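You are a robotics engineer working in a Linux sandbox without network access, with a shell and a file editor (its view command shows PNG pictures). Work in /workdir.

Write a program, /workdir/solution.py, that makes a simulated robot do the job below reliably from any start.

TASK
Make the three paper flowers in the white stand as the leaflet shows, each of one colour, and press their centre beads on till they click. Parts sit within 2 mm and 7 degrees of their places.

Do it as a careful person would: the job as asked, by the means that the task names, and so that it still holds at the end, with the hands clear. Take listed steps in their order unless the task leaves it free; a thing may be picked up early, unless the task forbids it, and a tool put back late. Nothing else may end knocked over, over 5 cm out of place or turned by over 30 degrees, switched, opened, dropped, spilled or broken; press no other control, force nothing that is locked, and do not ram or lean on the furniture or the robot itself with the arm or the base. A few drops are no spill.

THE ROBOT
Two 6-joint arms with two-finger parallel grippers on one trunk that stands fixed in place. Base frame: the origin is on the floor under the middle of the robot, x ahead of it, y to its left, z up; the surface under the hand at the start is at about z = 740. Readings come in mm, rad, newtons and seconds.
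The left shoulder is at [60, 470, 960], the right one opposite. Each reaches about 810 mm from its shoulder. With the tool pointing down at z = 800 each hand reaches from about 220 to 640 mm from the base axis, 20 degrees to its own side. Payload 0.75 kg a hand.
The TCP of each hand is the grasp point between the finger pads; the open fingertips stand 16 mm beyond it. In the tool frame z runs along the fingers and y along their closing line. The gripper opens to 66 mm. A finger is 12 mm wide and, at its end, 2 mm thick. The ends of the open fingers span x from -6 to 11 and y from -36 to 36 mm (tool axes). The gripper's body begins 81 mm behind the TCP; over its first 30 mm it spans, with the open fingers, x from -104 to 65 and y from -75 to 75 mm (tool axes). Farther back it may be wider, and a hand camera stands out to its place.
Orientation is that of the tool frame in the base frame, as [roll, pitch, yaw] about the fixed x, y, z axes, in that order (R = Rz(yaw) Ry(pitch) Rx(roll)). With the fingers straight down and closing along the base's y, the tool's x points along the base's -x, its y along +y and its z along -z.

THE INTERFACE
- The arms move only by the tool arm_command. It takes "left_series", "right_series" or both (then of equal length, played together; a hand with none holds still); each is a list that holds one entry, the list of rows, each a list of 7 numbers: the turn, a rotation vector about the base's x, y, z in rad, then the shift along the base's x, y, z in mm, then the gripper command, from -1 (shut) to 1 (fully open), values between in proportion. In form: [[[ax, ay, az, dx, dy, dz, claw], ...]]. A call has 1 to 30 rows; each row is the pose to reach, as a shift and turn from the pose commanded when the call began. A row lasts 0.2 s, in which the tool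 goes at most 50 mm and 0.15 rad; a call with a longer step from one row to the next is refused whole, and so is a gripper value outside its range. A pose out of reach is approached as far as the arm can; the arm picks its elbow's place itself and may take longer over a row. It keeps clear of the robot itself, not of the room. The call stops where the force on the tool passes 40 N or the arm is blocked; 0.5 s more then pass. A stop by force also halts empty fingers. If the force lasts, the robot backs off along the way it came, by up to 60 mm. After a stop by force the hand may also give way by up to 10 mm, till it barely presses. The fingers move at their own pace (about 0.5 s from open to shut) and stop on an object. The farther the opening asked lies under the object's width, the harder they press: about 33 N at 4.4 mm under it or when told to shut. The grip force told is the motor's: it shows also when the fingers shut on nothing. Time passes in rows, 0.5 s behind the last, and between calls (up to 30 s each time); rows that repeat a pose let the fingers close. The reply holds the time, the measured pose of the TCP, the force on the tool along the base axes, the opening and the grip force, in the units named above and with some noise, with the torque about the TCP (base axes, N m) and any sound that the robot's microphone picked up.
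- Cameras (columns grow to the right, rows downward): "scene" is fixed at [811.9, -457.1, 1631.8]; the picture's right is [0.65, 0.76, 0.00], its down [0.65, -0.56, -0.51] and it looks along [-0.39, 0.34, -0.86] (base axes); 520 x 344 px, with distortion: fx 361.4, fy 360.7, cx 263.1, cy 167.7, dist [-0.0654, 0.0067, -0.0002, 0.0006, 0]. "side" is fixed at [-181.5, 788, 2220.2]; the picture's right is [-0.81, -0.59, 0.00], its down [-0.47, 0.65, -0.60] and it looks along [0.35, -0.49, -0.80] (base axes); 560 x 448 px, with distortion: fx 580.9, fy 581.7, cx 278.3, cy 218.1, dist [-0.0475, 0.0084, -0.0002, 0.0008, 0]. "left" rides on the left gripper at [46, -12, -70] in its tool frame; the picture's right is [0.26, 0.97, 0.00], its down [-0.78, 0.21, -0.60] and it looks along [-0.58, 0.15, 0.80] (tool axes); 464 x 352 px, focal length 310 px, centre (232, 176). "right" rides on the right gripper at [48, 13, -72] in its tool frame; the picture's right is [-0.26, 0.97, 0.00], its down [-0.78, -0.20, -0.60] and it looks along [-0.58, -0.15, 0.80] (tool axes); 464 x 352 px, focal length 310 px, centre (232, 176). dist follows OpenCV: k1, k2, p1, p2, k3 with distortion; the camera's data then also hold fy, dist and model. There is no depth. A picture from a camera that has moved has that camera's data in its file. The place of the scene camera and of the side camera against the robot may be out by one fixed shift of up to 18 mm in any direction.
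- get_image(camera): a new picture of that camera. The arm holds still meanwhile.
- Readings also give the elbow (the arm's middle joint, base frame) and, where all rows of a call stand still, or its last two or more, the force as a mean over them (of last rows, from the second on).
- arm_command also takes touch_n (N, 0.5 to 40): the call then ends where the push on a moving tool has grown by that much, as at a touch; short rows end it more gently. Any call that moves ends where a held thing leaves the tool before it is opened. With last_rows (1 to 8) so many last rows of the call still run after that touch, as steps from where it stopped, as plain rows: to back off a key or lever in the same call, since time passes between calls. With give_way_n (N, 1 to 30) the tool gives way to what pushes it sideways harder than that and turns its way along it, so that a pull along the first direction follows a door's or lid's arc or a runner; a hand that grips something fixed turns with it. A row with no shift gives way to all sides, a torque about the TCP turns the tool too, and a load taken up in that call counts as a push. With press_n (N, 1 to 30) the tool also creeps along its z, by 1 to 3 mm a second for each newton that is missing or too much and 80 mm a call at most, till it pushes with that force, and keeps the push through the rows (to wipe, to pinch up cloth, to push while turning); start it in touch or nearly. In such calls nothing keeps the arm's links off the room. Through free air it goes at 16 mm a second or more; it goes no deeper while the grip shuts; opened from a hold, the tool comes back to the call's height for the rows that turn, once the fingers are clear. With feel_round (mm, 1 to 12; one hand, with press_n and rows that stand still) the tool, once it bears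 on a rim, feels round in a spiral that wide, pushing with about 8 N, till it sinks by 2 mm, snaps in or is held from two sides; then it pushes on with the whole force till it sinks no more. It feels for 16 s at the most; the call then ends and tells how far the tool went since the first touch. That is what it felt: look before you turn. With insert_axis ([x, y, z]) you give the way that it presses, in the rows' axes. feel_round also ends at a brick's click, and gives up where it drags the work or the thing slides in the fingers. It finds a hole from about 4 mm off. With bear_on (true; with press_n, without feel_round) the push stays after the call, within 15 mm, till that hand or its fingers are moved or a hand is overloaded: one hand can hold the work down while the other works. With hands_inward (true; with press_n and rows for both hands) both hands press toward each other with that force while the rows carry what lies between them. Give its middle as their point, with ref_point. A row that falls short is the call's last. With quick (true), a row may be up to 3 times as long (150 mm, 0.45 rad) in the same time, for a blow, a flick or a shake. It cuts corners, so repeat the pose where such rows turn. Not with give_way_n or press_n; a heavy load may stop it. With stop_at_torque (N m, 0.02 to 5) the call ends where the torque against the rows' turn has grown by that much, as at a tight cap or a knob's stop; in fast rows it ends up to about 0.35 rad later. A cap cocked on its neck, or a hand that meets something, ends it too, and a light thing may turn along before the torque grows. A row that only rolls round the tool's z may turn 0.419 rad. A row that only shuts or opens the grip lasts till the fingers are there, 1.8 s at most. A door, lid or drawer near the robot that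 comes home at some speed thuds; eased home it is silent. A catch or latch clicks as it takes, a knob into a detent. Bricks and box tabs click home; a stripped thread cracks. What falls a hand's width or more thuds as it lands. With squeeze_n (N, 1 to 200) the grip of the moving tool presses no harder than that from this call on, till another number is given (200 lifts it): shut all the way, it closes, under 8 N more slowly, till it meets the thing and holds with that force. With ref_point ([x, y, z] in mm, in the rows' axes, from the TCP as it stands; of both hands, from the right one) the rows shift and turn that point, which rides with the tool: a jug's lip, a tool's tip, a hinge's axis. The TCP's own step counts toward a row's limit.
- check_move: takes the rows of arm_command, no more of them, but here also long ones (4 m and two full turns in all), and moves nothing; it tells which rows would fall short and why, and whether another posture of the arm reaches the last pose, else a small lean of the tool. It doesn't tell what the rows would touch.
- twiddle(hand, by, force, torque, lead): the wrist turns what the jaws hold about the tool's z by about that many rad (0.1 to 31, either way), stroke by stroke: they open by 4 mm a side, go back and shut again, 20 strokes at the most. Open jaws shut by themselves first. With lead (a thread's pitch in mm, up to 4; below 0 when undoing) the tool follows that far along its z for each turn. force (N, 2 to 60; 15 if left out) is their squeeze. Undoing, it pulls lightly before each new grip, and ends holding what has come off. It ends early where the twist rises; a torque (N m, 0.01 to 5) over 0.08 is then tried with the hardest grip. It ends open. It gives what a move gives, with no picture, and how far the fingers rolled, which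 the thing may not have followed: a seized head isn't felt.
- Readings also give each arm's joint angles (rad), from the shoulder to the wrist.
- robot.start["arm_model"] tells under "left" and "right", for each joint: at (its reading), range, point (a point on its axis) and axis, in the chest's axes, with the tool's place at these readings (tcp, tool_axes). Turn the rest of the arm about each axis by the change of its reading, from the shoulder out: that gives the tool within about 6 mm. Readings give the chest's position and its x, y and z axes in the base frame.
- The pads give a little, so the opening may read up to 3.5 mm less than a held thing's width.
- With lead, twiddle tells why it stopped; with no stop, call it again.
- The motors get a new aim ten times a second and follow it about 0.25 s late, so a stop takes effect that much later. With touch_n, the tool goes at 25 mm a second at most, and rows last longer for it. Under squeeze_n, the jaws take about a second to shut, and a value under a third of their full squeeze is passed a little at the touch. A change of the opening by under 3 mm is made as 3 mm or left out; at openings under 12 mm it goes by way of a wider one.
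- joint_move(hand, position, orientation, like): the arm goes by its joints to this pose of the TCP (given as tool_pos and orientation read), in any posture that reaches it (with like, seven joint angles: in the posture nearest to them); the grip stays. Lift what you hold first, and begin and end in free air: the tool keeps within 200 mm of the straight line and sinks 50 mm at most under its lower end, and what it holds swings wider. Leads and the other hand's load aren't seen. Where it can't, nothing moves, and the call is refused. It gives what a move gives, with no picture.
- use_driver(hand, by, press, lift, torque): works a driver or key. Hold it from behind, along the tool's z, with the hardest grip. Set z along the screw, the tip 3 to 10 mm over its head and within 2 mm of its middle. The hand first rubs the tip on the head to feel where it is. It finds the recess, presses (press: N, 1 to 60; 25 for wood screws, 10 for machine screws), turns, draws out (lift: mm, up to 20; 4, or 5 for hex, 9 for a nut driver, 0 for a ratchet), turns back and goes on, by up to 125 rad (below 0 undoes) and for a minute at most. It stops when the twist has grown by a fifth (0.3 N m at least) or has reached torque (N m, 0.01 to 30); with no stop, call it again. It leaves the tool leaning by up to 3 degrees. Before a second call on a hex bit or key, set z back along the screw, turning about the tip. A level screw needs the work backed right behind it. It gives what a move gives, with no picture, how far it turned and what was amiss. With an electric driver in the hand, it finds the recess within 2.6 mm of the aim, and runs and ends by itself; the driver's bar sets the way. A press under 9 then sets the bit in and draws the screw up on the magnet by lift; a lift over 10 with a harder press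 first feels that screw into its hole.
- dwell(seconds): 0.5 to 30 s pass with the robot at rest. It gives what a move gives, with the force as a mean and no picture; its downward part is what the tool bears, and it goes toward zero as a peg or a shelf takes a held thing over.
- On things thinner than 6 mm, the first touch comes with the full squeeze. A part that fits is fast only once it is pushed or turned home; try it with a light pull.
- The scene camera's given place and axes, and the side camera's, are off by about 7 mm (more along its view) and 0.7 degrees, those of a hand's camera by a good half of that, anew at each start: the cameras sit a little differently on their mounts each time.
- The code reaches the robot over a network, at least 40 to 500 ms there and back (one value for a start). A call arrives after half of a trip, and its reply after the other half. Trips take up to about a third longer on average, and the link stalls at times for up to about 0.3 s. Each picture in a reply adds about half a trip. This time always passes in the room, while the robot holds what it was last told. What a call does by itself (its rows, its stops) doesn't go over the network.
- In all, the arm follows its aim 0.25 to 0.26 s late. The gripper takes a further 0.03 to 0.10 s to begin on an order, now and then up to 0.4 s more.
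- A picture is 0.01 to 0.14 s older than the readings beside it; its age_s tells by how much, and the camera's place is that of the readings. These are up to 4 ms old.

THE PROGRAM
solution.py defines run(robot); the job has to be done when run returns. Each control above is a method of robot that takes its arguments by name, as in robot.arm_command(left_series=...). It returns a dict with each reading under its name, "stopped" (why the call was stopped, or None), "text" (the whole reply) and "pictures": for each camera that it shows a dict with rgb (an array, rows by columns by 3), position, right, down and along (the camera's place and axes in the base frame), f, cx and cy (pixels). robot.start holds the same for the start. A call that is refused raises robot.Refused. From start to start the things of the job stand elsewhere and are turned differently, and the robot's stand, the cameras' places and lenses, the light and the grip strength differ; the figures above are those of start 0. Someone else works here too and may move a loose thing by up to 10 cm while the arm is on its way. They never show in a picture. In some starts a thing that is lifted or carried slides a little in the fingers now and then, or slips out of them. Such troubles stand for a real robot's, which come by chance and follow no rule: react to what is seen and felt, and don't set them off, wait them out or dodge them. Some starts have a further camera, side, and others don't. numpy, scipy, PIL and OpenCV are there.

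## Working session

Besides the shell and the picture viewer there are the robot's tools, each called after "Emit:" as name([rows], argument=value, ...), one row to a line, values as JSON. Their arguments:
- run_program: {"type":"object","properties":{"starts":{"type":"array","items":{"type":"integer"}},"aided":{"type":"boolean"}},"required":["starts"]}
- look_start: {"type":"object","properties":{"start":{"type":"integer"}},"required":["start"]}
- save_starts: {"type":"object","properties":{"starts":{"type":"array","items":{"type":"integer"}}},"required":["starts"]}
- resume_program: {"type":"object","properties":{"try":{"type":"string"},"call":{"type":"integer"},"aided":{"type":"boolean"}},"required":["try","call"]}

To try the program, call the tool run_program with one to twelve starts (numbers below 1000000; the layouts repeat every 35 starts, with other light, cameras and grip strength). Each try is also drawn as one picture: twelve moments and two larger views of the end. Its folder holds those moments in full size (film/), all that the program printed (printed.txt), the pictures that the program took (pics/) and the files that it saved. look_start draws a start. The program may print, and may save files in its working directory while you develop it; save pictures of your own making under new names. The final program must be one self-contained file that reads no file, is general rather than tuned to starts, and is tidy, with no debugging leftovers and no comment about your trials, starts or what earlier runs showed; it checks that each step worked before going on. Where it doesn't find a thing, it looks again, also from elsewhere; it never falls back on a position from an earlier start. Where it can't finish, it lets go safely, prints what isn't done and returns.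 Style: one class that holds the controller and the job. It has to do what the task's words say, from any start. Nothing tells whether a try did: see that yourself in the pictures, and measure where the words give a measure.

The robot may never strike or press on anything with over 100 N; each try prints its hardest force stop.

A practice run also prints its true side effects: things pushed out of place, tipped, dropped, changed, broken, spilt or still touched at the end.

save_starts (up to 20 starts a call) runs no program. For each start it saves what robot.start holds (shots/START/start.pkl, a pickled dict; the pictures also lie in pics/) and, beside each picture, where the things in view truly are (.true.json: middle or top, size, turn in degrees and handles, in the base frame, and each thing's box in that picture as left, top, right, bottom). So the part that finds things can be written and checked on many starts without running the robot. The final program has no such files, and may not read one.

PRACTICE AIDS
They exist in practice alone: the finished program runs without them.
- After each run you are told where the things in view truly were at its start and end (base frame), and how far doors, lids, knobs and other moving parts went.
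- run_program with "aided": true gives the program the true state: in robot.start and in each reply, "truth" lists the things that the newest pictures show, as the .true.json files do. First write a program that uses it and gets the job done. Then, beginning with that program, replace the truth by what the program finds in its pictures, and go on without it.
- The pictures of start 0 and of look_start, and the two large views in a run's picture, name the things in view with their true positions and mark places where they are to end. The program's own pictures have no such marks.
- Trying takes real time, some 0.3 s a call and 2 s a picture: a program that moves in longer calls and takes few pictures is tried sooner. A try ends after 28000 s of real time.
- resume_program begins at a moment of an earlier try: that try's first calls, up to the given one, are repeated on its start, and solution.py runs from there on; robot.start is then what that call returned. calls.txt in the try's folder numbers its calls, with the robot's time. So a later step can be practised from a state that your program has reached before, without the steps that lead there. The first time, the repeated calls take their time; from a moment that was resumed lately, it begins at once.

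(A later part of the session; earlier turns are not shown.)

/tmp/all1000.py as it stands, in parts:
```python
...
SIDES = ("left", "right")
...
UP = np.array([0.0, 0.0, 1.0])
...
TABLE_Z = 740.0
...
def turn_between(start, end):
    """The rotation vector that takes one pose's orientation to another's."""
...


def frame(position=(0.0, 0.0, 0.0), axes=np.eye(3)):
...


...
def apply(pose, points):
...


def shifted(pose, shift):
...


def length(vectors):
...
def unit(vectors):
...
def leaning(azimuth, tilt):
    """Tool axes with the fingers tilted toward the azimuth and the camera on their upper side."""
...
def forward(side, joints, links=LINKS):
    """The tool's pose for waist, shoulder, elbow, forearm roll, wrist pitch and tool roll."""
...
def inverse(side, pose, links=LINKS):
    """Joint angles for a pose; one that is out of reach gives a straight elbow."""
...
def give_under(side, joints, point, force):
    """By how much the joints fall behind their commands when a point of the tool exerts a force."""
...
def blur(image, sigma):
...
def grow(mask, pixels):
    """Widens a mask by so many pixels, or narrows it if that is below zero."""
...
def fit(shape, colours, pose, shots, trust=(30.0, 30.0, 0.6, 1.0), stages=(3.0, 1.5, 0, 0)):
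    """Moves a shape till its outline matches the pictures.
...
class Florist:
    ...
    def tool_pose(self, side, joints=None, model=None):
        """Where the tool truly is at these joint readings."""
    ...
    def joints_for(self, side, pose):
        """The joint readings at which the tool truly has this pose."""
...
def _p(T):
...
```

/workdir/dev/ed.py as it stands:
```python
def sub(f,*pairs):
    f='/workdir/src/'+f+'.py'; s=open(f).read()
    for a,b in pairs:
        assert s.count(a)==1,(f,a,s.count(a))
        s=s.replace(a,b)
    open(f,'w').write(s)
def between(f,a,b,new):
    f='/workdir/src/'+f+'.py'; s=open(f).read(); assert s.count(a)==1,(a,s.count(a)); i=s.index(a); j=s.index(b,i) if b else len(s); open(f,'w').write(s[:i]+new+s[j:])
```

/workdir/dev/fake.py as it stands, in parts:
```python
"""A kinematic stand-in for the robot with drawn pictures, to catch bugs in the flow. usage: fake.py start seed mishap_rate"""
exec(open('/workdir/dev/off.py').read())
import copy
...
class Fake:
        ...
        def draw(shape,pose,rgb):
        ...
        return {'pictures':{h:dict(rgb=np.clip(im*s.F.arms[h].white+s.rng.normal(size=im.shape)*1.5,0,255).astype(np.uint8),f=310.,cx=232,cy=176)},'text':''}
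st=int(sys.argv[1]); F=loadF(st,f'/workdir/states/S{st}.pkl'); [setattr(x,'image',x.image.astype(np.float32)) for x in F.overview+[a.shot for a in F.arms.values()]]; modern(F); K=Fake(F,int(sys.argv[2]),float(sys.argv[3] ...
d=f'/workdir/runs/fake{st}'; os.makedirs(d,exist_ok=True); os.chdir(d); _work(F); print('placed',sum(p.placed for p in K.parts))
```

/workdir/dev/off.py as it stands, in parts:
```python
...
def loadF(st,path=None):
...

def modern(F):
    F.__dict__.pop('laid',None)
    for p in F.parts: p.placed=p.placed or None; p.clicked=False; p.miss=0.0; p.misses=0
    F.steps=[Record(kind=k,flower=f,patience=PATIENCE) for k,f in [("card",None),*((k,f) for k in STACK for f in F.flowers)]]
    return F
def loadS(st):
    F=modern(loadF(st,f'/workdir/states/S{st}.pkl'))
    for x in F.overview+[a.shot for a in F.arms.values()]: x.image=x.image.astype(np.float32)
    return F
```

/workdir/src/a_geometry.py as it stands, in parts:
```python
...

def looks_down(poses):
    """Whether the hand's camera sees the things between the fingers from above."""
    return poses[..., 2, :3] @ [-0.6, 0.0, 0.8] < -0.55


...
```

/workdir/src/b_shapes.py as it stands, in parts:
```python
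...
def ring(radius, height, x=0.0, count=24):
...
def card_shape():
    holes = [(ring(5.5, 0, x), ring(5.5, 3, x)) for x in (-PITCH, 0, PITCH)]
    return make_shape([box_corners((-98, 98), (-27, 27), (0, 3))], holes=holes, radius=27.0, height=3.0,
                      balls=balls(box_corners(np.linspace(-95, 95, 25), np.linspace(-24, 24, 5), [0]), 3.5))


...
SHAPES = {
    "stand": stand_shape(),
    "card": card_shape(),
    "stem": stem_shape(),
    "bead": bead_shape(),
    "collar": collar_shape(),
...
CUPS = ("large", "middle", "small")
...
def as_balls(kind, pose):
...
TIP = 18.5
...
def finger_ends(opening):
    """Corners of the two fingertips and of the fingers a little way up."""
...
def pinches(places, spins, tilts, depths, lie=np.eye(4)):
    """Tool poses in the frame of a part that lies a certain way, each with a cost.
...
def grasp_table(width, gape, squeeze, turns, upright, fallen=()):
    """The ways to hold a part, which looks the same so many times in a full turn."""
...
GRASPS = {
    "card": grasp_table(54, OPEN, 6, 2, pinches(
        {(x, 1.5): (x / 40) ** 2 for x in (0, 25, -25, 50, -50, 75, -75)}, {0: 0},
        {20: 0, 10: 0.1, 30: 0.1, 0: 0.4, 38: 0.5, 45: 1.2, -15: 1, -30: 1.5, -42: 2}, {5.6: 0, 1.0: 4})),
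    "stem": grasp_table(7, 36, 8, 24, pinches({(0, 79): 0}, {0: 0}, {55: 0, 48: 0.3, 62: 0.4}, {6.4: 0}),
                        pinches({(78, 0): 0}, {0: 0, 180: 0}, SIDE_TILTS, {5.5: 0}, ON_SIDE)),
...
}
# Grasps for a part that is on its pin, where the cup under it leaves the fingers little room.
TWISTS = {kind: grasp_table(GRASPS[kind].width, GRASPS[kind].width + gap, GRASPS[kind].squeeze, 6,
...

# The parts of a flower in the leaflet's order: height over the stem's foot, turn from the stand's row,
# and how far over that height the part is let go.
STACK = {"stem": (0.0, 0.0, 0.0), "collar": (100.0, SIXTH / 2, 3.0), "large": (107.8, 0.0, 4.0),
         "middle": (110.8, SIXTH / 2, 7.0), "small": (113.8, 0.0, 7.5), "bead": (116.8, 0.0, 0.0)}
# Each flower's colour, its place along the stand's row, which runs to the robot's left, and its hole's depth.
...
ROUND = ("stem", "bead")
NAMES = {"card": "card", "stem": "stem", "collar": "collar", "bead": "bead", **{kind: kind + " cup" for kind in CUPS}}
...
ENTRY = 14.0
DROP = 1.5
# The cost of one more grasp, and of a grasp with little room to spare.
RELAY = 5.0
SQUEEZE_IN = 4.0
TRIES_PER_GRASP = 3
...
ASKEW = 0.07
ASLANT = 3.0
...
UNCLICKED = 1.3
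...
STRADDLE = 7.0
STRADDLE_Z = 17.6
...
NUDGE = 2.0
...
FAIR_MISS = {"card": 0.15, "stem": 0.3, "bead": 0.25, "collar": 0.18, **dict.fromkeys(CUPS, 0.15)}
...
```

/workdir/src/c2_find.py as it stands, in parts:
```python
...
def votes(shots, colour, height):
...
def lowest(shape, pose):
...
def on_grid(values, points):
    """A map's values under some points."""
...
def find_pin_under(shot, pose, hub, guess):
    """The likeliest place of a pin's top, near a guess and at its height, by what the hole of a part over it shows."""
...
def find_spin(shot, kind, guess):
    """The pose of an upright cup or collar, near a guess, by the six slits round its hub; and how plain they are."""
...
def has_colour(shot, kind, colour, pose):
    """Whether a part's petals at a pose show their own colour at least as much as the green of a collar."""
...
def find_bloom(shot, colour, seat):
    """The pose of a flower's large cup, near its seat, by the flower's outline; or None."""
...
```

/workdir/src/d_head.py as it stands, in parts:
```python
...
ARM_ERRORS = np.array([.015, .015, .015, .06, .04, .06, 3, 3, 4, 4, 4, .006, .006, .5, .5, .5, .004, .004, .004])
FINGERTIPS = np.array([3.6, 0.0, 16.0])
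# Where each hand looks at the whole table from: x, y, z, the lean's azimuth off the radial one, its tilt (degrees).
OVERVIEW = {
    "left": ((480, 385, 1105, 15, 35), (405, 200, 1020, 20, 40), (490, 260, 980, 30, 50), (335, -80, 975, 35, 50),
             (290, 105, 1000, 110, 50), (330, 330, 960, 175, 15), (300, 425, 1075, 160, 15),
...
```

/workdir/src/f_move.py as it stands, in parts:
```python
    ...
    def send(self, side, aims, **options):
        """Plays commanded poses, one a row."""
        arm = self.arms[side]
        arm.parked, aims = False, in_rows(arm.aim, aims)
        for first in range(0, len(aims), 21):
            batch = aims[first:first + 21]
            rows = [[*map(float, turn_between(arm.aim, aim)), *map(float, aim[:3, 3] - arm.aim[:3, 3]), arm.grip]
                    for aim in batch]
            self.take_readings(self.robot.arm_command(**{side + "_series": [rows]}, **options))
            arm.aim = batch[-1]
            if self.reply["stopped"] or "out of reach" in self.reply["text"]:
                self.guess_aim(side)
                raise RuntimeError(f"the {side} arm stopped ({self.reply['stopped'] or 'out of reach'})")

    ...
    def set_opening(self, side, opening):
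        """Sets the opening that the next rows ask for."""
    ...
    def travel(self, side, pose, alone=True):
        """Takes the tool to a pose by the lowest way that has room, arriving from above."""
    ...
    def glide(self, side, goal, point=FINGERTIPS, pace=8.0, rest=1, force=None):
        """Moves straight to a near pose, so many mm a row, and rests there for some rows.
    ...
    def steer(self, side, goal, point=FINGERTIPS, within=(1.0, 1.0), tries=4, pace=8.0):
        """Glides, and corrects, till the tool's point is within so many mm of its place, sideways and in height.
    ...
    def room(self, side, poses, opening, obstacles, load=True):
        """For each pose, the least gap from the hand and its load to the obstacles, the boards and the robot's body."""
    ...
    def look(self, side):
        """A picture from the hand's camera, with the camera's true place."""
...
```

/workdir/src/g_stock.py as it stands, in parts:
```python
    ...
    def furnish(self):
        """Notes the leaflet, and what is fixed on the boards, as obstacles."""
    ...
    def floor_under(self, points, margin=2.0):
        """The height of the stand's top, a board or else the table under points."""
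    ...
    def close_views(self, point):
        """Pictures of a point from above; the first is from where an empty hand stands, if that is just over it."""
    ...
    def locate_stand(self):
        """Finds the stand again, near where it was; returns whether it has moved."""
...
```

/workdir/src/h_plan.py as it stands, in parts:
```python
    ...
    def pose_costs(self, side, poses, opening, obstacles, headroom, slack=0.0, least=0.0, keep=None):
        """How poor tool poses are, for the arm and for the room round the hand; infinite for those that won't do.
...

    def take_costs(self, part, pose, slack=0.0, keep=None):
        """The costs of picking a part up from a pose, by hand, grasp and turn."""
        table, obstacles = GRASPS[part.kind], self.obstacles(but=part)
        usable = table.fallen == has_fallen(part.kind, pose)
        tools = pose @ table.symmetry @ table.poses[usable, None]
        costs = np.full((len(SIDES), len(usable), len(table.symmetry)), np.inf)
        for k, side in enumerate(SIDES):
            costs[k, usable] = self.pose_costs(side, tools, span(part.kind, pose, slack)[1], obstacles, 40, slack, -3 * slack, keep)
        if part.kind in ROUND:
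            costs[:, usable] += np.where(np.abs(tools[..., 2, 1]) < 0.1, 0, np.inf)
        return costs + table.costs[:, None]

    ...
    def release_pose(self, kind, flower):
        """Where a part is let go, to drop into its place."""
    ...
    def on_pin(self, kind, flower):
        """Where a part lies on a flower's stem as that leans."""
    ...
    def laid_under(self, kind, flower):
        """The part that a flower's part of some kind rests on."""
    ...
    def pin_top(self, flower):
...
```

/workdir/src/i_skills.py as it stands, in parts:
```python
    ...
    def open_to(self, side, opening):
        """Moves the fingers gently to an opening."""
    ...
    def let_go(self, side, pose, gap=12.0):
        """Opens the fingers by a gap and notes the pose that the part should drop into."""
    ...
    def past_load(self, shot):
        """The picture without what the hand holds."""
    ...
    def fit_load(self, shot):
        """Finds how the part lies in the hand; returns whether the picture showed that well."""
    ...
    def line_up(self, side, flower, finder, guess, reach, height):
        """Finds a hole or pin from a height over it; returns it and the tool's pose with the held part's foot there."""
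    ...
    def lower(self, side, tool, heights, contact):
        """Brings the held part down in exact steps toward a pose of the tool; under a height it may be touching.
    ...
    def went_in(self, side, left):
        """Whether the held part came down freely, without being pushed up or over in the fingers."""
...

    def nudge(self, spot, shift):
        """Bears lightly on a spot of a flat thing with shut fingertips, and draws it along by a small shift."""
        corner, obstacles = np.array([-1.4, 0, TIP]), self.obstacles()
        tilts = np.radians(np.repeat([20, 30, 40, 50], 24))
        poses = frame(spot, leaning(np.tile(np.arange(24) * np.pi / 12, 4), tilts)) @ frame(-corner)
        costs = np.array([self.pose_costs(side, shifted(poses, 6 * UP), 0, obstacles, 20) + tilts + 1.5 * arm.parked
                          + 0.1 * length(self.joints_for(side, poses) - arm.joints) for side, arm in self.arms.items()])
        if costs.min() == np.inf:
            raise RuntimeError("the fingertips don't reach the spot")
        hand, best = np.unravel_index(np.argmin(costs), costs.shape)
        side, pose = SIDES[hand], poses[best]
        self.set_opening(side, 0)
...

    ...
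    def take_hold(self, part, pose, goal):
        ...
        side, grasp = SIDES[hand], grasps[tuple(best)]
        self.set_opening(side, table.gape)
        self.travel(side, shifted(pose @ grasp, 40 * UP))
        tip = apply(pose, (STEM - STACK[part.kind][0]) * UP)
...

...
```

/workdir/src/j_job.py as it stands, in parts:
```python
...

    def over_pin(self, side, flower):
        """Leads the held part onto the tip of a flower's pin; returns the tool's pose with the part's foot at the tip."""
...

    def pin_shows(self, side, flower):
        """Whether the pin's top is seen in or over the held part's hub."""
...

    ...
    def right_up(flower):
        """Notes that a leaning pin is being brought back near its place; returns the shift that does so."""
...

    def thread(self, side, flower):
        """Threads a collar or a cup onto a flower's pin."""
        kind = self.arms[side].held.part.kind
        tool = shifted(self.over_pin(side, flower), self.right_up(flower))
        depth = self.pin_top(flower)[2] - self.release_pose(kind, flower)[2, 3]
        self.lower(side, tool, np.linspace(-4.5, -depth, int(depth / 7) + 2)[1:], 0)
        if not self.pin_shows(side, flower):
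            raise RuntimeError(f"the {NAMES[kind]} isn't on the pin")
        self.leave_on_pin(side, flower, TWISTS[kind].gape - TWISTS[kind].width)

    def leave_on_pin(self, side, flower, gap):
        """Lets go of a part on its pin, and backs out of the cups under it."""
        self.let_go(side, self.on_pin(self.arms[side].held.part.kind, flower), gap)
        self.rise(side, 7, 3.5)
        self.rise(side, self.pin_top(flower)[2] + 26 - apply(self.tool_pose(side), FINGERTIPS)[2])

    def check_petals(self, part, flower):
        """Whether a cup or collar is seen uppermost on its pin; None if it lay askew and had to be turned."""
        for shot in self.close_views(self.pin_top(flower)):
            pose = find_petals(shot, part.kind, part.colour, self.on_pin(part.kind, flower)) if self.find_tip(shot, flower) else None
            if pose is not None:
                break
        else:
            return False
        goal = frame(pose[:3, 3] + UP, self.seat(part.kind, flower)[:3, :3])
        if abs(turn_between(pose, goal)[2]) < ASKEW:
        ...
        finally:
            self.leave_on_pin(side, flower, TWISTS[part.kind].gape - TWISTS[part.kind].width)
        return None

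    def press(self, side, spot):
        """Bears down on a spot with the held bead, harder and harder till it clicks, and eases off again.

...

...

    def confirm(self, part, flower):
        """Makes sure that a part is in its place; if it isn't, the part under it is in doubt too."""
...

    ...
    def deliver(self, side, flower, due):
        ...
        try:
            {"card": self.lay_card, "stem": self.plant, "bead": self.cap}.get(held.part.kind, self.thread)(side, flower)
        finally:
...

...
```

```bash
cd /workdir; cat > /tmp/e2.py <<'E'
exec(open('/workdir/dev/ed.py').read())
sub('d_head',("FINGERTIPS = np.array([3.6, 0.0, 16.0])\n","""FINGERTIPS = np.array([3.6, 0.0, 16.0])
# The corner of the shut fingertips that is lowest when the tool leans.
CORNER = np.array([-1.4, 0.0, TIP])
"""))
sub('b_shapes',('"bead": (116.8, 0.0, 0.0)}','"bead": (116.8, 0.0, 3.2)}'))
sub('h_plan',("""    def take_costs(self, part, pose, slack=0.0, keep=None):""","""    def easiest(self, stages, costs, opening, obstacles):
        \"\"\"The hand, and which of some choices with their costs, to go through stages that each have a pose for each choice.\"\"\"
        totals = []
        for side, arm in self.arms.items():
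            joints = self.joints_for(side, stages[0])
            totals.append(sum(self.pose_costs(side, poses, opening, obstacles, 30) for poses in stages) + costs
                          + 0.1 * length(joints - arm.joints) + 0.5 * np.abs(joints[:, 3]) + 1.5 * arm.parked)
        if np.min(totals) == np.inf:
            raise RuntimeError("neither hand gets to the spot")
        hand, best = np.unravel_index(np.argmin(totals), np.shape(totals))
        return SIDES[hand], best

    def obstacles_round(self, pose):
        \"\"\"The obstacles save the flower that a pose lies on.\"\"\"
        obstacles = self.obstacles()
        return obstacles[length(obstacles[:, :2] - pose[:2, 3]) > SHAPES["large"].radius + 4]

    def take_costs(self, part, pose, slack=0.0, keep=None):"""))
sub('a_geometry',("""def looks_down(poses):""","""def all_round(*tilts):
    \"\"\"Tool axes that lean every way at each of some tilts (degrees), and the tilt of each (rad).\"\"\"
    each = np.radians(np.repeat(tilts, 24))
    return leaning(np.tile(np.arange(24) * np.pi / 12, len(tilts)), each), each


def looks_down(poses):"""))
sub('g_stock',("""        arm = self.arms[side]
        axes = leaning(np.tile(np.arange(24) * np.pi / 12, len(tilts)), np.radians(np.repeat(list(tilts), 24)))
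""","""        arm, axes = self.arms[side], all_round(*tilts)[0]
"""))
between('i_skills','    def nudge(self','        self.set_opening(side, table.gape)\n        self.travel(side, shifted(pose @ grasp, 40','''    def draw(self, side, pose, shift):
        """Bears lightly on a flat thing with shut fingertips, at a pose of the tool, and draws it along by a shift."""
        self.set_opening(side, 0)
        self.travel(side, shifted(pose, 20 * UP))
        self.steer(side, shifted(pose, 3 * UP), CORNER, (2.0, 1.5), 2)
        self.glide(side, shifted(pose, -1.5 * UP), CORNER, 3.0, force=-NUDGE * UP)
        start = self.tool_pose(side)
        for drag in (0.4, 0.7, 1.0):
            self.glide(side, shifted(start, shift), CORNER, max(1.5, length(shift) / 12), force=NUDGE * (drag * unit(shift) - UP))
            gone = apply(self.tool_pose(side), CORNER) - apply(start, CORNER)
            print('nudge', side, shift.round(1), drag, gone.round(1), (apply(start, CORNER) - apply(pose, CORNER)).round(1))  # DEBUG
            if gone @ unit(shift) > 0.9 * length(shift) - 0.5:
                break
        self.glide(side, self.tool_pose(side), CORNER, force=-0.5 * NUDGE * UP)
        self.glide(side, shifted(self.tool_pose(side), 10 * UP), CORNER, 4.0, force=np.zeros(3))

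    def nudge(self, spot, shift):
        """Draws a spot of the card along by a small shift."""
        axes, tilts = all_round(20, 30, 40, 50)
        poses = frame(spot, axes) @ frame(-CORNER)
        side, best = self.easiest([shifted(poses, 6 * UP)], tilts, 0, self.obstacles())
        self.draw(side, poses[best], shift)

    def contacts(self, part, way):
        """How fingertips can move a loose part some way: each with the spots that they pass, whether they draw it, and a cost."""
        shape = SHAPES[part.kind]
        middle, body = apply(part.pose, shape.centre), as_balls(part.kind, part.pose)[:, :3]
        spots = middle + np.outer(np.linspace(((body - middle) @ way).min() - 13, SHOVE - shape.radius, 4), way)
        for rise, cost in ((-3, 0.0), (5, 1.0)):
            height = max(middle[2] + rise, self.floor_under(spots, 8).max() + 2.5)
            yield spots * [1, 1, 0] + height * UP, False, cost
        if part.kind not in ROUND and abs(part.pose[2, 2]) > 0.9:
            track = np.outer(np.linspace(0, SHOVE, 4), way)
            hub = apply(part.pose, np.outer([0, shape.hub], UP))
            yield hub[np.argmax(hub[:, 2])] + track, True, 0.5
            for petal in apply(part.pose, ring(0.75 * shape.radius, 0, count=6)):
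                yield np.r_[petal[:2], self.floor_under(petal) + 2.5] + track, True, 3.0

    def shove_cost(self, part, way):
        """How poor it is to move a loose part some way: for what it passes, and for where it ends."""
        obstacles, body = self.obstacles(but=part), as_balls(part.kind, part.pose)[:, :3]
        swept = np.concatenate([body + share * SHOVE * way for share in (0.33, 0.67, 1)])
        crowded = np.exp(np.clip(obstacles[:, 3] - cdist(swept, obstacles[:, :3]), -60, 0).max() / 4 + 3)
        step = self.floor_under(swept, 0).max() > self.floor_under(body, 0).max()
        cramped = max(SHAPES[part.kind].radius + 15 - on_grid(self.plain, body.mean(0, keepdims=True) + SHOVE * way)[0], 0) / 20
        return crowded + 8 * step + cramped + min(self.take_costs(part, shifted(part.pose, SHOVE * way), keep=6).min(), 7)

    def shove(self, part):
        """Pushes or draws a part that can't be grasped where it lies to a better place, with shut fingertips."""
        obstacles, body = self.obstacles(but=part), as_balls(part.kind, part.pose)
        part.sure, part.misses, best = False, 0, Record(cost=np.inf)
        if length(self.fixtures[:, :3] - part.pose[:3, 3]).min() < 5 or (part.kind == "stem" and part.pose[2, 2] > 0.9):
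            return
        axes, tilts = all_round(12, 25, 37, 48)
        ways = ring(1, 0, count=16)
        for poor, way in sorted(zip((self.shove_cost(part, way) for way in ways), ways), key=lambda choice: choice[0]):
            for (spots, draws, cost), side in product(self.contacts(part, way), SIDES):
                least = poor + cost + 1.5 * self.arms[side].parked
                if least < best.cost:
                    poses = frame(spots[:, None] + np.outer(5 * np.sin(tilts), UP), axes) @ frame([-3.6, 0, -TIP])
                    costs = (least + self.pose_costs(side, poses[0], 0, obstacles if draws else np.r_[obstacles, body], 25, 1.0)
                             + self.pose_costs(side, poses[1:], 0, obstacles, 25, 1.0).max(0))
                    if costs.min() < best.cost:
                        best = Record(cost=costs.min(), side=side, poses=poses[:, np.argmin(costs)], way=way, draws=draws)
        if best.cost == np.inf:
            raise RuntimeError(f"there is no way to push the {NAMES[part.kind]} free")
        print('shove', part.kind, best.side, best.way.round(2), best.draws, round(best.cost, 1), _p(best.poses[0]))  # DEBUG
        if best.draws:
            self.draw(best.side, best.poses[0], SHOVE * best.way)
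        else:
            self.set_opening(best.side, 0)
            self.travel(best.side, shifted(best.poses[0], 25 * UP))
            if length(self.steer(best.side, best.poses[0], within=(2.0, 1.5), tries=2, pace=6.0)) > 5:
                raise RuntimeError(f"the fingertips don't get behind the {NAMES[part.kind]}")
            self.glide(best.side, best.poses[-1], pace=5.0, force=np.zeros(3))
        part.pose = shifted(part.pose, SHOVE * best.way)
        part.pose[2, 3] += self.floor_under(part.pose[:3, 3]) - lowest(SHAPES[part.kind], part.pose)
        self.rise(best.side, 40)

    def take_hold(self, part, pose, goal):
        """Grips a part where it lies on its pin, so that it can be brought to a goal; returns the hand."""
        table = TWISTS[part.kind]
        grasps = (table.symmetry @ table.poses[:, None]).reshape(-1, 4, 4)
        side, best = self.easiest([pose @ grasps, goal @ grasps], np.repeat(table.costs, len(table.symmetry)), table.gape,
                                  self.obstacles_round(pose))
        grasp = grasps[best]
''')
sub('b_shapes',("holes=holes, radius=27.0, height=3.0,","holes=holes, radius=27.0, height=3.0, hub=3.0,"),
("DROP = 1.5\n","DROP = 1.5\n# How far a part is pushed at a time to get it free.\nSHOVE = 45.0\n"))
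between('j_job','    def over_pin(self','    def pin_shows','''    def check_under(self, side, flower):
        """Makes sure, by the last picture past the held part, that the part under it still lies as it should."""
        under = self.laid_under(self.arms[side].held.part.kind, flower)
        if under.kind != "stem":
            seat, shot = self.on_pin(under.kind, flower), self.past_load(self.arms[side].shot)
            pose, plainness = find_spin(shot, under.kind, seat)
            turned = plainness > 0.45 and abs(turn_between(seat, pose)[2]) > 1.4 * ASKEW
            if turned or not has_colour(shot, under.kind, under.colour, pose):
                under.sure = False
                raise RuntimeError(f"the {NAMES[under.kind]} doesn't lie as it did")

    def depth_for(self, side, flower, tool):
        """How far the held part is led down its pin from a pose at the tip; the fingertips stay out of the cup under it."""
        held = self.arms[side].held
        under = self.laid_under(held.part.kind, flower).kind
        depth = self.pin_top(flower)[2] - self.release_pose(held.part.kind, flower)[2, 3]
        if under in CUPS:
            rim = self.seat(under, flower)[2, 3] + SHAPES[under].height
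            depth = min(depth, apply(tool, finger_ends(0))[:, 2].min() - rim + 0.5)
        print('depth', round(depth, 1))  # DEBUG
        if depth < 2:
            held.tries = TRIES_PER_GRASP
            raise RuntimeError(f"the {NAMES[held.part.kind]} sits badly in the fingers")
        return max(depth, 4.5)

    def over_pin(self, side, tool, top):
        """Feels the held part onto a pin's top, from a pose of the tool with its foot there; returns both, corrected."""
        held = self.arms[side].held
        self.travel(side, shifted(tool, 13 * UP))
        self.lower(side, tool, [7], 0)
        for again in range(3):
            self.lower(side, tool, [4], 0)
            if held.part.kind != "bead":
                shot = self.look(side)
                if again:
                    self.fit_load(shot)
                top = find_pin_under(shot, shot.tool @ held.pose, SHAPES[held.part.kind].hub, top)
                tool = shifted(tool, top - apply(tool, held.pose[:3, 3]))
            if self.lower(side, tool, (2, 0, -2), 0) < 1.7:
                break
        if not self.went_in(side, self.lower(side, tool, [-4.5], 0)):
            raise RuntimeError(f"the {NAMES[held.part.kind]} missed the pin")
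        return tool, top

''')
between('j_job','    def thread(self','    def check_petals','''    def thread(self, side, flower):
        """Threads a collar, a cup or a bead onto a flower's pin."""
        kind, upright = self.arms[side].held.part.kind, self.pin_top(flower) - flower.lean
        height = max(self.pin_top(each)[2] for each in self.flowers) - upright[2] + 10
        top, tool = self.line_up(side, flower, find_pin, self.pin_top(flower), 8, height)
        flower.lean = top - upright
        self.check_under(side, flower)
        depth = self.depth_for(side, flower, tool)
        tool, top = self.over_pin(side, tool, top)
        flower.lean = top - upright
        self.lower(side, shifted(tool, self.right_up(flower)), np.linspace(-4.5, -depth, int(depth / 7) + 2)[1:], 0)
        if kind != "bead" and not self.pin_shows(side, flower):
            raise RuntimeError(f"the {NAMES[kind]} isn't on the pin")
        self.leave_on_pin(side, flower)

    def leave_on_pin(self, side, flower):
        """Lets go of a part on its pin, and backs out of the cups under it."""
        kind = self.arms[side].held.part.kind
        self.let_go(side, self.on_pin(kind, flower), PLAY[kind])
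        self.rise(side, 7, 3.5)
        self.rise(side, self.pin_top(flower)[2] + 26 - apply(self.tool_pose(side), FINGERTIPS)[2])
        if kind == "bead":
            self.open_to(side, 45)

''')
sub('j_job',("self.leave_on_pin(side, flower, TWISTS[part.kind].gape - TWISTS[part.kind].width)","self.leave_on_pin(side, flower)"),
('{"card": self.lay_card, "stem": self.plant, "bead": self.cap}','{"card": self.lay_card, "stem": self.plant}'))
between('b_shapes','# Grasps for a part that is on its pin','# The parts of a flower in the leaf','''# By how much the fingers open round a part that is on its pin, where the cup under it leaves them little room.
PLAY = {"collar": 12, "large": 10, "middle": 5, "small": 5, "bead": 4.5}
# Grasps for turning a part there.
TWISTS = {kind: grasp_table(GRASPS[kind].width, GRASPS[kind].width + PLAY[kind], GRASPS[kind].squeeze, 6,
                            pinches({(0, height): 0}, {30: 0}, {30: 0, 20: 0.2, 38: 0.2, 5: 0.6, 46: 0.6}, {depth: 0}))
          for kind, height, depth in (("collar", 7.3, 6), ("large", 12, 6), ("middle", 12, 3.5), ("small", 11, 3.5))}

''')
between('j_job','    def press(self','    def confirm','''    def straddle(self, bead):
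        """Sets two fingertips lightly on the dome of a bead at a pose; returns the hand and its point of touch."""
        axes, tilts = all_round(0, 10, 20, 30, 40)
        tips = CORNER + np.outer(np.exp(-tilts / 0.35), [5, 0, 0])
        tools = frame(apply(bead, STRADDLE_Z * UP), axes) @ frame(-tips)
        side, best = self.easiest([tools], 5 * tilts, STRADDLE, self.obstacles_round(bead))
        self.set_opening(side, STRADDLE)
        self.travel(side, shifted(tools[best], 30 * UP))
        self.send(side, [self.arms[side].aim], squeeze_n=200)
        seen, miss = fit(SHAPES["bead"], ["brown"], bead, [self.look(side)], (3, 1e-3, 1e-4, 1e-4), (3, 1.5, 0, 0))
        print('straddle', side, _p(tools[best]), (seen - bead)[:3, 3].round(1), 'miss %.2f' % miss, self.arms[side].opening)  # DEBUG
        if miss > FAIR_MISS["bead"]:
            raise RuntimeError("the bead isn't where it was")
        tool, tip = shifted(tools[best], (seen - bead)[:3, 3]), tips[best]
        self.steer(side, shifted(tool, 9 * UP), tip, (1.2, 2.0), 2)
        self.steer(side, shifted(tool, 3.5 * UP), tip, (0.7, 1.3))
        self.glide(side, tool, tip, 2.0, force=-NUDGE * UP)
        print('touch', (apply(self.tool_pose(side), tip) - apply(tool, tip)).round(1), self.arms[side].opening)  # DEBUG
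        return side, tip

    def press(self, side, tip):
        """Bears down with a point of the tool, harder and harder till something clicks, and eases off; returns whether it did.

        The commands lead the soft joints by what they give under each force.
        """
        arm, clicks = self.arms[side], self.clicks
        start, aims, spot = arm.aim, [arm.aim], apply(self.tool_pose(side), tip)
        for force in range(3, 28, 3):
            drift = apply(self.tool_pose(side), tip) - spot
            print('press', force - 3, self.clicks > clicks, drift.round(1), arm.opening, self.reply[side + '_ft_force'])  # DEBUG
            if self.clicks > clicks or drift[2] < -5:
                break
            start = shifted(start, -0.9 * drift * [1, 1, 0])
            aims.append(forward(side, inverse(side, start) + give_under(side, arm.joints, tip, -force * UP)))
            self.send(side, aims[-1:] * 2)
        self.send(side, aims[::-1])
        print('eased', (apply(self.tool_pose(side), tip) - spot).round(1))  # DEBUG
        return self.clicks > clicks

    def fasten(self, part, flower, pose):
        """Sets a flower upright by its bead, which is at a pose, and presses that home unless it has clicked."""
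        side, tip = self.straddle(pose)
        if length(flower.lean) > 2:
            self.glide(side, shifted(self.tool_pose(side), -flower.lean), tip, 2.0, force=-NUDGE * UP)
            flower.lean = np.zeros(3)
        part.clicked = part.clicked or self.press(side, tip)
        self.glide(side, shifted(self.tool_pose(side), 4 * UP), tip, 2.0, force=np.zeros(3))
        self.set_opening(side, 45)
        self.rise(side, 22)

    def check_bead(self, part, flower):
        """Whether a bead is seen on its flower; None if it had to be pressed home or its flower had to be set straight."""
        seat = shifted(self.on_pin("bead", flower), UNCLICKED * (not part.clicked) * UP)
        for shot in self.close_views(self.pin_top(flower)):
            pose, miss = fit(SHAPES["bead"], ["brown"], seat, [shot], (5, 1e-3, 1e-4, 1e-4), (8, 4, 2, 0, 0))
            print('bead', flower.colour, (pose - seat)[:3, 3].round(1), 'miss %.2f' % miss, part.clicked)  # DEBUG
            if miss < FAIR_MISS["bead"]:
                flower.lean = (pose - self.seat("bead", flower))[:3, 3] * [1, 1, 0]
                bloom = find_bloom(shot, flower.colour, self.on_pin("large", flower))
                if bloom is not None and length((bloom - pose)[:2, 3]) < 5:
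                    break
        else:
            return False
        if part.clicked and length(flower.lean) > ASLANT:
            self.locate_stand()
            flower.lean = (pose - self.seat("bead", flower))[:3, 3] * [1, 1, 0]
        if part.clicked and length(flower.lean) < ASLANT:
            return True
        self.fasten(part, flower, pose)
        return None

''')
E
python3 /tmp/e2.py; sed -i 's/^def modern(F):/def modern(F):\n    F.clicks=0; F.cardboard=grow(blur(votes(F.overview,"wood",TABLE_Z),8)>0.45,5); F.furnish()/' dev/off.py; python3 - <<'E'
s=open('/workdir/dev/off.py').read()
s=s.replace("""    F=modern(loadF(st,f'/workdir/states/S{st}.pkl'))
    for x in F.overview+[a.shot for a in F.arms.values()]: x.image=x.image.astype(np.float32)
    return F""","""    F=loadF(st,f'/workdir/states/S{st}.pkl')
    for x in F.overview+[a.shot for a in F.arms.values()]: x.image=x.image.astype(np.float32)
    modern(F); F.plain=plainness(F.overview,F.cardboard)
    return F
def old(F):
    F.clicks=0; F.cardboard=grow(blur(votes(F.overview,"wood",TABLE_Z),8)>0.45,5); F.furnish(); return F""")
open('/workdir/dev/off.py','w').write(s)
E
cat dev/fake.py | head -120; cat dev/fakes.sh
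```

```text
"""A kinematic stand-in for the robot with drawn pictures, to catch bugs in the flow. usage: fake.py start seed mishap_rate"""
exec(open('/workdir/dev/off.py').read())
import copy
RGB={'purple':(.55,.42,.78),'pink':(.95,.55,.7),'yellow':(.95,.82,.3),'green':(.3,.45,.25),'brown':(.36,.24,.17)}
PIN=make_shape([rings((2.5,100),(2.5,125.3),(1.8,126))]); HOLE=make_shape([ring(4.1,-1),ring(4.1,-1.1)][:1]+[rings((4.1,-1),(4.1,-1.1))]); SINK=make_shape([rings((4.9,0),(4.9,-.1))])
class Fake:
    class Refused(Exception): pass
    def __init__(s,F,seed,rate):
        s.F=F; s.rng=np.random.default_rng(seed); s.rate=rate; s.aim={h:a.aim for h,a in F.arms.items()}; s.q={h:a.joints for h,a in F.arms.items()}; s.w={h:66. for h in SIDES}; s.t=0
        s.parts=[Record(kind=p.kind,colour=p.colour,pose=shifted(p.pose,s.rng.normal(size=3)*[.7,.7,0]),placed=False) for p in F.parts]; s.stand=shifted(F.stand.pose,[1.5,-1,0]); s.held={h:None for h in SIDES}; s.start=s.rep(); s.worst=[]
    def tool(s,h): return s.F.tool_pose(h,s.q[h])
    def rep(s,stopped=None,text=''):
        r={'stopped':stopped,'text':text+(stopped or ''),'clock':s.t}
        for h in SIDES:
            T=forward(h,s.q[h]); r[h+'_tool_pos']=list(T[:3,3]); r[h+'_joint angles']=joint_readings(h,s.q[h]); r[h+'_grip_width']=s.w[h]; r[h+'_ft_force']=[0,0,0]
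        return r
    def near_axis(s,p):
        for c,x,d in FLOWERS:
            foot=s.stand@frame([x,0,-d])
            if length((p.pose-foot)[:2,3])<3 and p.pose[2,2]>.95: return foot
    def drop(s,h,slip=False):
        p=s.held[h][0]; s.held[h]=None; foot=s.near_axis(p); sh=SHAPES[p.kind]
        if not slip and p.kind=='card' and length((p.pose-s.stand)[:3,3])<9: print('   FAKE card',_p(invert(s.stand)@p.pose)); p.pose=s.stand@frame([0,float(os.environ.get('CARD',0)),-3]); p.placed=True
        elif not slip and foot is not None and p.pose[2,3]<foot[2,3]+(126 if p.kind!='stem' else 35):
            print('   FAKE on',p.kind,_p(invert(foot)@p.pose)); p.pose=frame(apply(foot,(STACK[p.kind][0]+(p.kind=='bead')*UNCLICKED*(not getattr(p,'snap',0)))*UP),rotation(2,heading(p.pose[:,0]))); p.placed=p.kind!='stem'
        else:
            c=apply(p.pose,sh.centre)+(s.rng.normal(size=3)*25 if slip else 0)
            while slip and (s.F.floor_under(c,sh.size/2)==STAND_Z or on_grid(s.F.plain,c[None])[0]<sh.radius): c=c+s.rng.normal(size=3)*15*[1,1,0]; c[:2]=np.clip(c[:2],[300,-400],[650,400])
            side=p.kind=='stem' or p.kind=='bead' and (p.pose[2,2]<.8 or slip)
            p.pose=resting(sh,c,side_axes(p.kind,s.rng.uniform(0,6.3) if slip else heading(p.pose[:,2])) if side else rotation(2,heading(p.pose[:,0])),s.F.floor_under(c)); print('   FAKE fell',p.kind,_p(p.pose),'side' if side else '')
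    def step(s,h,T,jm=False):
        c=inverse(h,T)
        if not(c[2]>0.1 and abs(c[5])<3.1 and c[1]<-.12 and c[4]<2.199): print('   FAKE limit',h,c)
        assert np.abs(c-inverse(h,s.aim[h])).max()<.8 or jm,(c,s.q[h])
        sag,fr=joint_loads(h,s.q[h]); q=after_friction(s.q[h],c,sag+np.outer([-1,1],fr),.2)[0]+s.rng.normal(size=6)*2e-4; s.aim[h]=T; text=''
        if s.held[h]:
            p,g=s.held[h]; pose=s.F.tool_pose(h,q)@g; foot=s.near_axis(p)
            if p.kind=='bead' and foot is not None and pose[2,3]<foot[2,3]+STACK['bead'][0]-.5 and p.pose[2,3]>foot[2,3]+110:
                if pose[2,3]<foot[2,3]+100 and not getattr(p,'snap',0): p.snap=1; return 'heard: snap'
                return ''
            p.pose=pose
        s.q[h]=q; return text
    def joint_move(s,hand,position,orientation,like): s.step(hand,frame(position,Rotation.from_euler('xyz',orientation).as_matrix()),True); s.t+=2; return s.rep()
    def arm_command(s,**k):
        text=''
        for h in SIDES:
            if h+'_series' not in k: continue
            a=s.aim[h]; rows=k[h+'_series'][0]; assert 1<=len(rows)<=30
            for r in rows:
                T=frame(a[:3,3]+r[3:6],turn(r[:3])@a[:3,:3]); assert length((T-s.aim[h])[:3,3])<50 and length(turn_between(T,s.aim[h]))<.15,(length((T-s.aim[h])[:3,3]),length(turn_between(T,s.aim[h])))
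                far=length((T-s.aim[h])[:3,3])>30; text+=s.step(h,T); w=(r[6]+1)*33; s.t+=.2; tool=s.tool(h)
                if s.held[h] and w>0: s.drop(h)
                if w==0 and not s.held[h] and s.w[h]>0:
                    for p in s.parts:
                        if (not p.placed or p.kind=='bead') and length(as_balls(p.kind,p.pose)[:,:3]-apply(tool,[3.6,0,11])).min()<(12 if p.kind in ROUND else 14): s.held[h]=(p,invert(tool)@p.pose)
                s.w[h]=GRASPS[s.held[h][0].kind].width-1 if s.held[h] else w
                B=np.concatenate([as_balls(p.kind,p.pose) for p in s.parts if not(s.held[h] and s.held[h][0] is p)]+[s.F.fixtures,as_balls('stand',s.stand)]); B=B[length(B[:,:3]-tool[:3,3])<250]
                if len(B):
                    gap=(hand_gap(apply(invert(tool),B[:,:3]),max(s.w[h],w))-B[:,3]); 
                    if gap.min()<-2.5: print('   FAKE touch %.1f at'%gap.min(),B[np.argmin(gap)],_p(tool))
                if far and s.rng.random()<s.rate:
                    if s.held[h]: s.drop(h,True); s.w[h]=0; s.aim[h]=forward(h,s.q[h]); return s.rep('the held thing left the tool')
                    p=s.parts[s.rng.integers(19)]; d=s.rng.normal(size=3)*45*[1,1,0]
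                    if not p.placed and p.kind not in('card','stem') and on_grid(s.F.plain,(p.pose[:3,3]+d)[None])[0]>SHAPES[p.kind].radius and s.F.floor_under(p.pose[:3,3]+d)==s.F.floor_under(p.pose[:3,3]): p.pose=shifted(p.pose,d); print('   FAKE moved',p.kind,p.colour,d)
        s.t+=.8; return s.rep(None,text)
    def get_image(s,camera):
        h=camera; tool=s.tool(h); shot=Record(pose=tool@s.F.arms[h].model.mount,focal=310.,centre=np.array([231.5,175.5]),image=np.zeros((352,464,3))); im=np.full((352,464,3),.62,np.float32)
        def draw(shape,pose,rgb):
            if apply(invert(shot.pose),apply(pose,shape.hull if hasattr(shape,'hull') else shape.points))[:,2].max()<20: return
            box=window(shot,apply(pose,shape.points),3)
            if min(box[2]-box[0],box[3]-box[1])<3: return
            a=render(shot,shape,pose,box,.6)[...,None]; c=crop(im,box); c[:]=c*(1-a)+a*rgb
        draw(SHAPES['stand'],s.stand,(.95,.95,.95))
        for x in (-70,0,70): draw(SINK,s.stand@frame([x,0,-3]),(.8,.8,.8)); draw(HOLE,s.stand@frame([x,0,-3]),(.15,.15,.15))
        for b in s.F.blocks: draw(make_shape([b]),frame(),(.8,.63,.45))
        L=[(apply(p.pose,SHAPES[p.kind].centre)[2]+{"small":2,"bead":40}.get(p.kind,0),SHAPES[p.kind],p.pose,RGB[p.colour]) for p in s.parts]+[(apply(p.pose,[0,0,150])[2],PIN,p.pose,(.9,.78,.58)) for p in s.parts if p.kind=='stem']
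        for z,sh,pose,c in sorted(L,key=lambda l:l[0]):
            if hasattr(sh,'hub') and z>830: draw(make_shape([rings((.62*sh.radius,3),(.62*sh.radius,3.1))]),pose,np.multiply(c,.3))
            draw(sh,pose,np.multiply(c,{28.:.72,21.5:.86}.get(getattr(sh,'radius',0),1)))
        draw(finger_shape(s.w[h]),tool,(.1,.1,.1)); s.t+=.3
        if s.held[h] and s.held[h][0].kind=='stem': draw(make_shape([rings((6,98),(7,100))]),s.held[h][0].pose,RGB['green']); draw(PIN,s.held[h][0].pose,(.9,.78,.58))
        return {'pictures':{h:dict(rgb=np.clip(im*s.F.arms[h].white+s.rng.normal(size=im.shape)*1.5,0,255).astype(np.uint8),f=310.,cx=232,cy=176)},'text':''}
st=int(sys.argv[1]); F=loadF(st,f'/workdir/states/S{st}.pkl'); [setattr(x,'image',x.image.astype(np.float32)) for x in F.overview+[a.shot for a in F.arms.values()]]; modern(F); K=Fake(F,int(sys.argv[2]),float(sys.argv[3])); F.robot=_Rec(K); F.take_readings(K.start)
d=f'/workdir/runs/fake{st}'; os.makedirs(d,exist_ok=True); os.chdir(d); _work(F); print('placed',sum(p.placed for p in K.parts))
#!/bin/bash
cd /workdir
printf "%s\n" "$@" | xargs -P2 -I{} sh -c 'timeout 900 python3 dev/fake.py {} ${SEED:-1} ${RATE:-0} >/tmp/fk{}.txt 2>&1; echo "{}: $(grep -h -E "^(Trouble|Traceback|[A-Za-z]*Error|The three|calls)" runs/fake{}/trace.txt | sed "s/Trouble: //;s/ pics.*clock/ t/;s/\.[0-9]* real.*//" | uniq -c | sed "s/^ *1 //;s/^ *//" | tr "\n" " " | cut -c1-300) $(grep -c "FAKE touch" runs/fake{}/trace.txt) touches"'
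```

```bash
cd /workdir && ls && wc -l src/*.py && ls dev && cat dev/mk.sh && cat dev/fakes.sh
```

```text
__pycache__
dev
pics
runs
shots
solution.py
src
src_old1
src_old2
src_old3
src_old4
src_old5
src_old6
src_old7
src_old8
start0
states
view
   212 src/a_geometry.py
   320 src/b_shapes.py
   222 src/c1_vision.py
   553 src/c2_find.py
    52 src/d_head.py
   148 src/e_calib.py
   228 src/f_move.py
   274 src/g_stock.py
   193 src/h_plan.py
   417 src/i_skills.py
   359 src/j_job.py
     4 src/z_run.py
  2982 total
base.py
base2.py
cal1.pkl
cal1.py
cal2.py
cal3.py
drops.py
e1.py
e10.py
e11.py
e12.py
e13.py
e14.py
e15.py
e2.py
e3.py
e4.py
e5.py
e6.py
e7.py
e8.py
e9.py
ed.py
fake.py
fakes.sh
full.py
gl.py
hue.py
kin.py
lay.py
lg.py
mk.sh
mkstate.py
mont.py
near.py
off.py
p1.py
p2.py
p3.py
p4.py
p5.py
p6.py
plot.py
q1.py
q2.py
q3.py
q4.py
q5.py
q6.py
q7.py
q8.py
r1.py
r2.py
r3.py
r4.py
r5.py
r6.py
r7.py
r8.py
r9.py
rec.py
rect.py
s1.py
s2.py
s3.py
s4.py
s5.py
s6.py
s7.py
s8.py
seg.sh
shape.py
show.py
slips.py
sum.py
survey.py
t1.py
t10.py
t11.py
t12.py
t13.py
t14.py
t15.py
t16.py
t17.py
t18.py
t19.py
t2.py
t20.py
t21.py
t22.py
t23.py
t24.py
t25.py
t26.py
t27.py
t3.py
t30.py
t31.py
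t32.py
t33.py
t4.py
t5.py
t6.py
t7.py
t8.py
t9.py
tr.py
u1.py
u2.py
u3.py
u4.py
u5.py
u6.py
up.py
views.py
vis0.py
y1.py
y2.py
y3.py
y4.py
y5.py
y6.py
y7.py
z1.py
z2.py
z3.py
z4.py
z5.py
z6.py
z7.py
z8.py
z9.py
#!/bin/bash
cd /workdir; cat src/[a-y]*.py dev/rec.py "$@" > solution.py; python3 -m py_compile solution.py
#!/bin/bash
cd /workdir
printf "%s\n" "$@" | xargs -P2 -I{} sh -c 'timeout 900 python3 dev/fake.py {} ${SEED:-1} ${RATE:-0} >/tmp/fk{}.txt 2>&1; echo "{}: $(grep -h -E "^(Trouble|Traceback|[A-Za-z]*Error|The three|calls)" runs/fake{}/trace.txt | sed "s/Trouble: //;s/ pics.*clock/ t/;s/\.[0-9]* real.*//" | uniq -c | sed "s/^ *1 //;s/^ *//" | tr "\n" " " | cut -c1-300) $(grep -c "FAKE touch" runs/fake{}/trace.txt) touches"'
```

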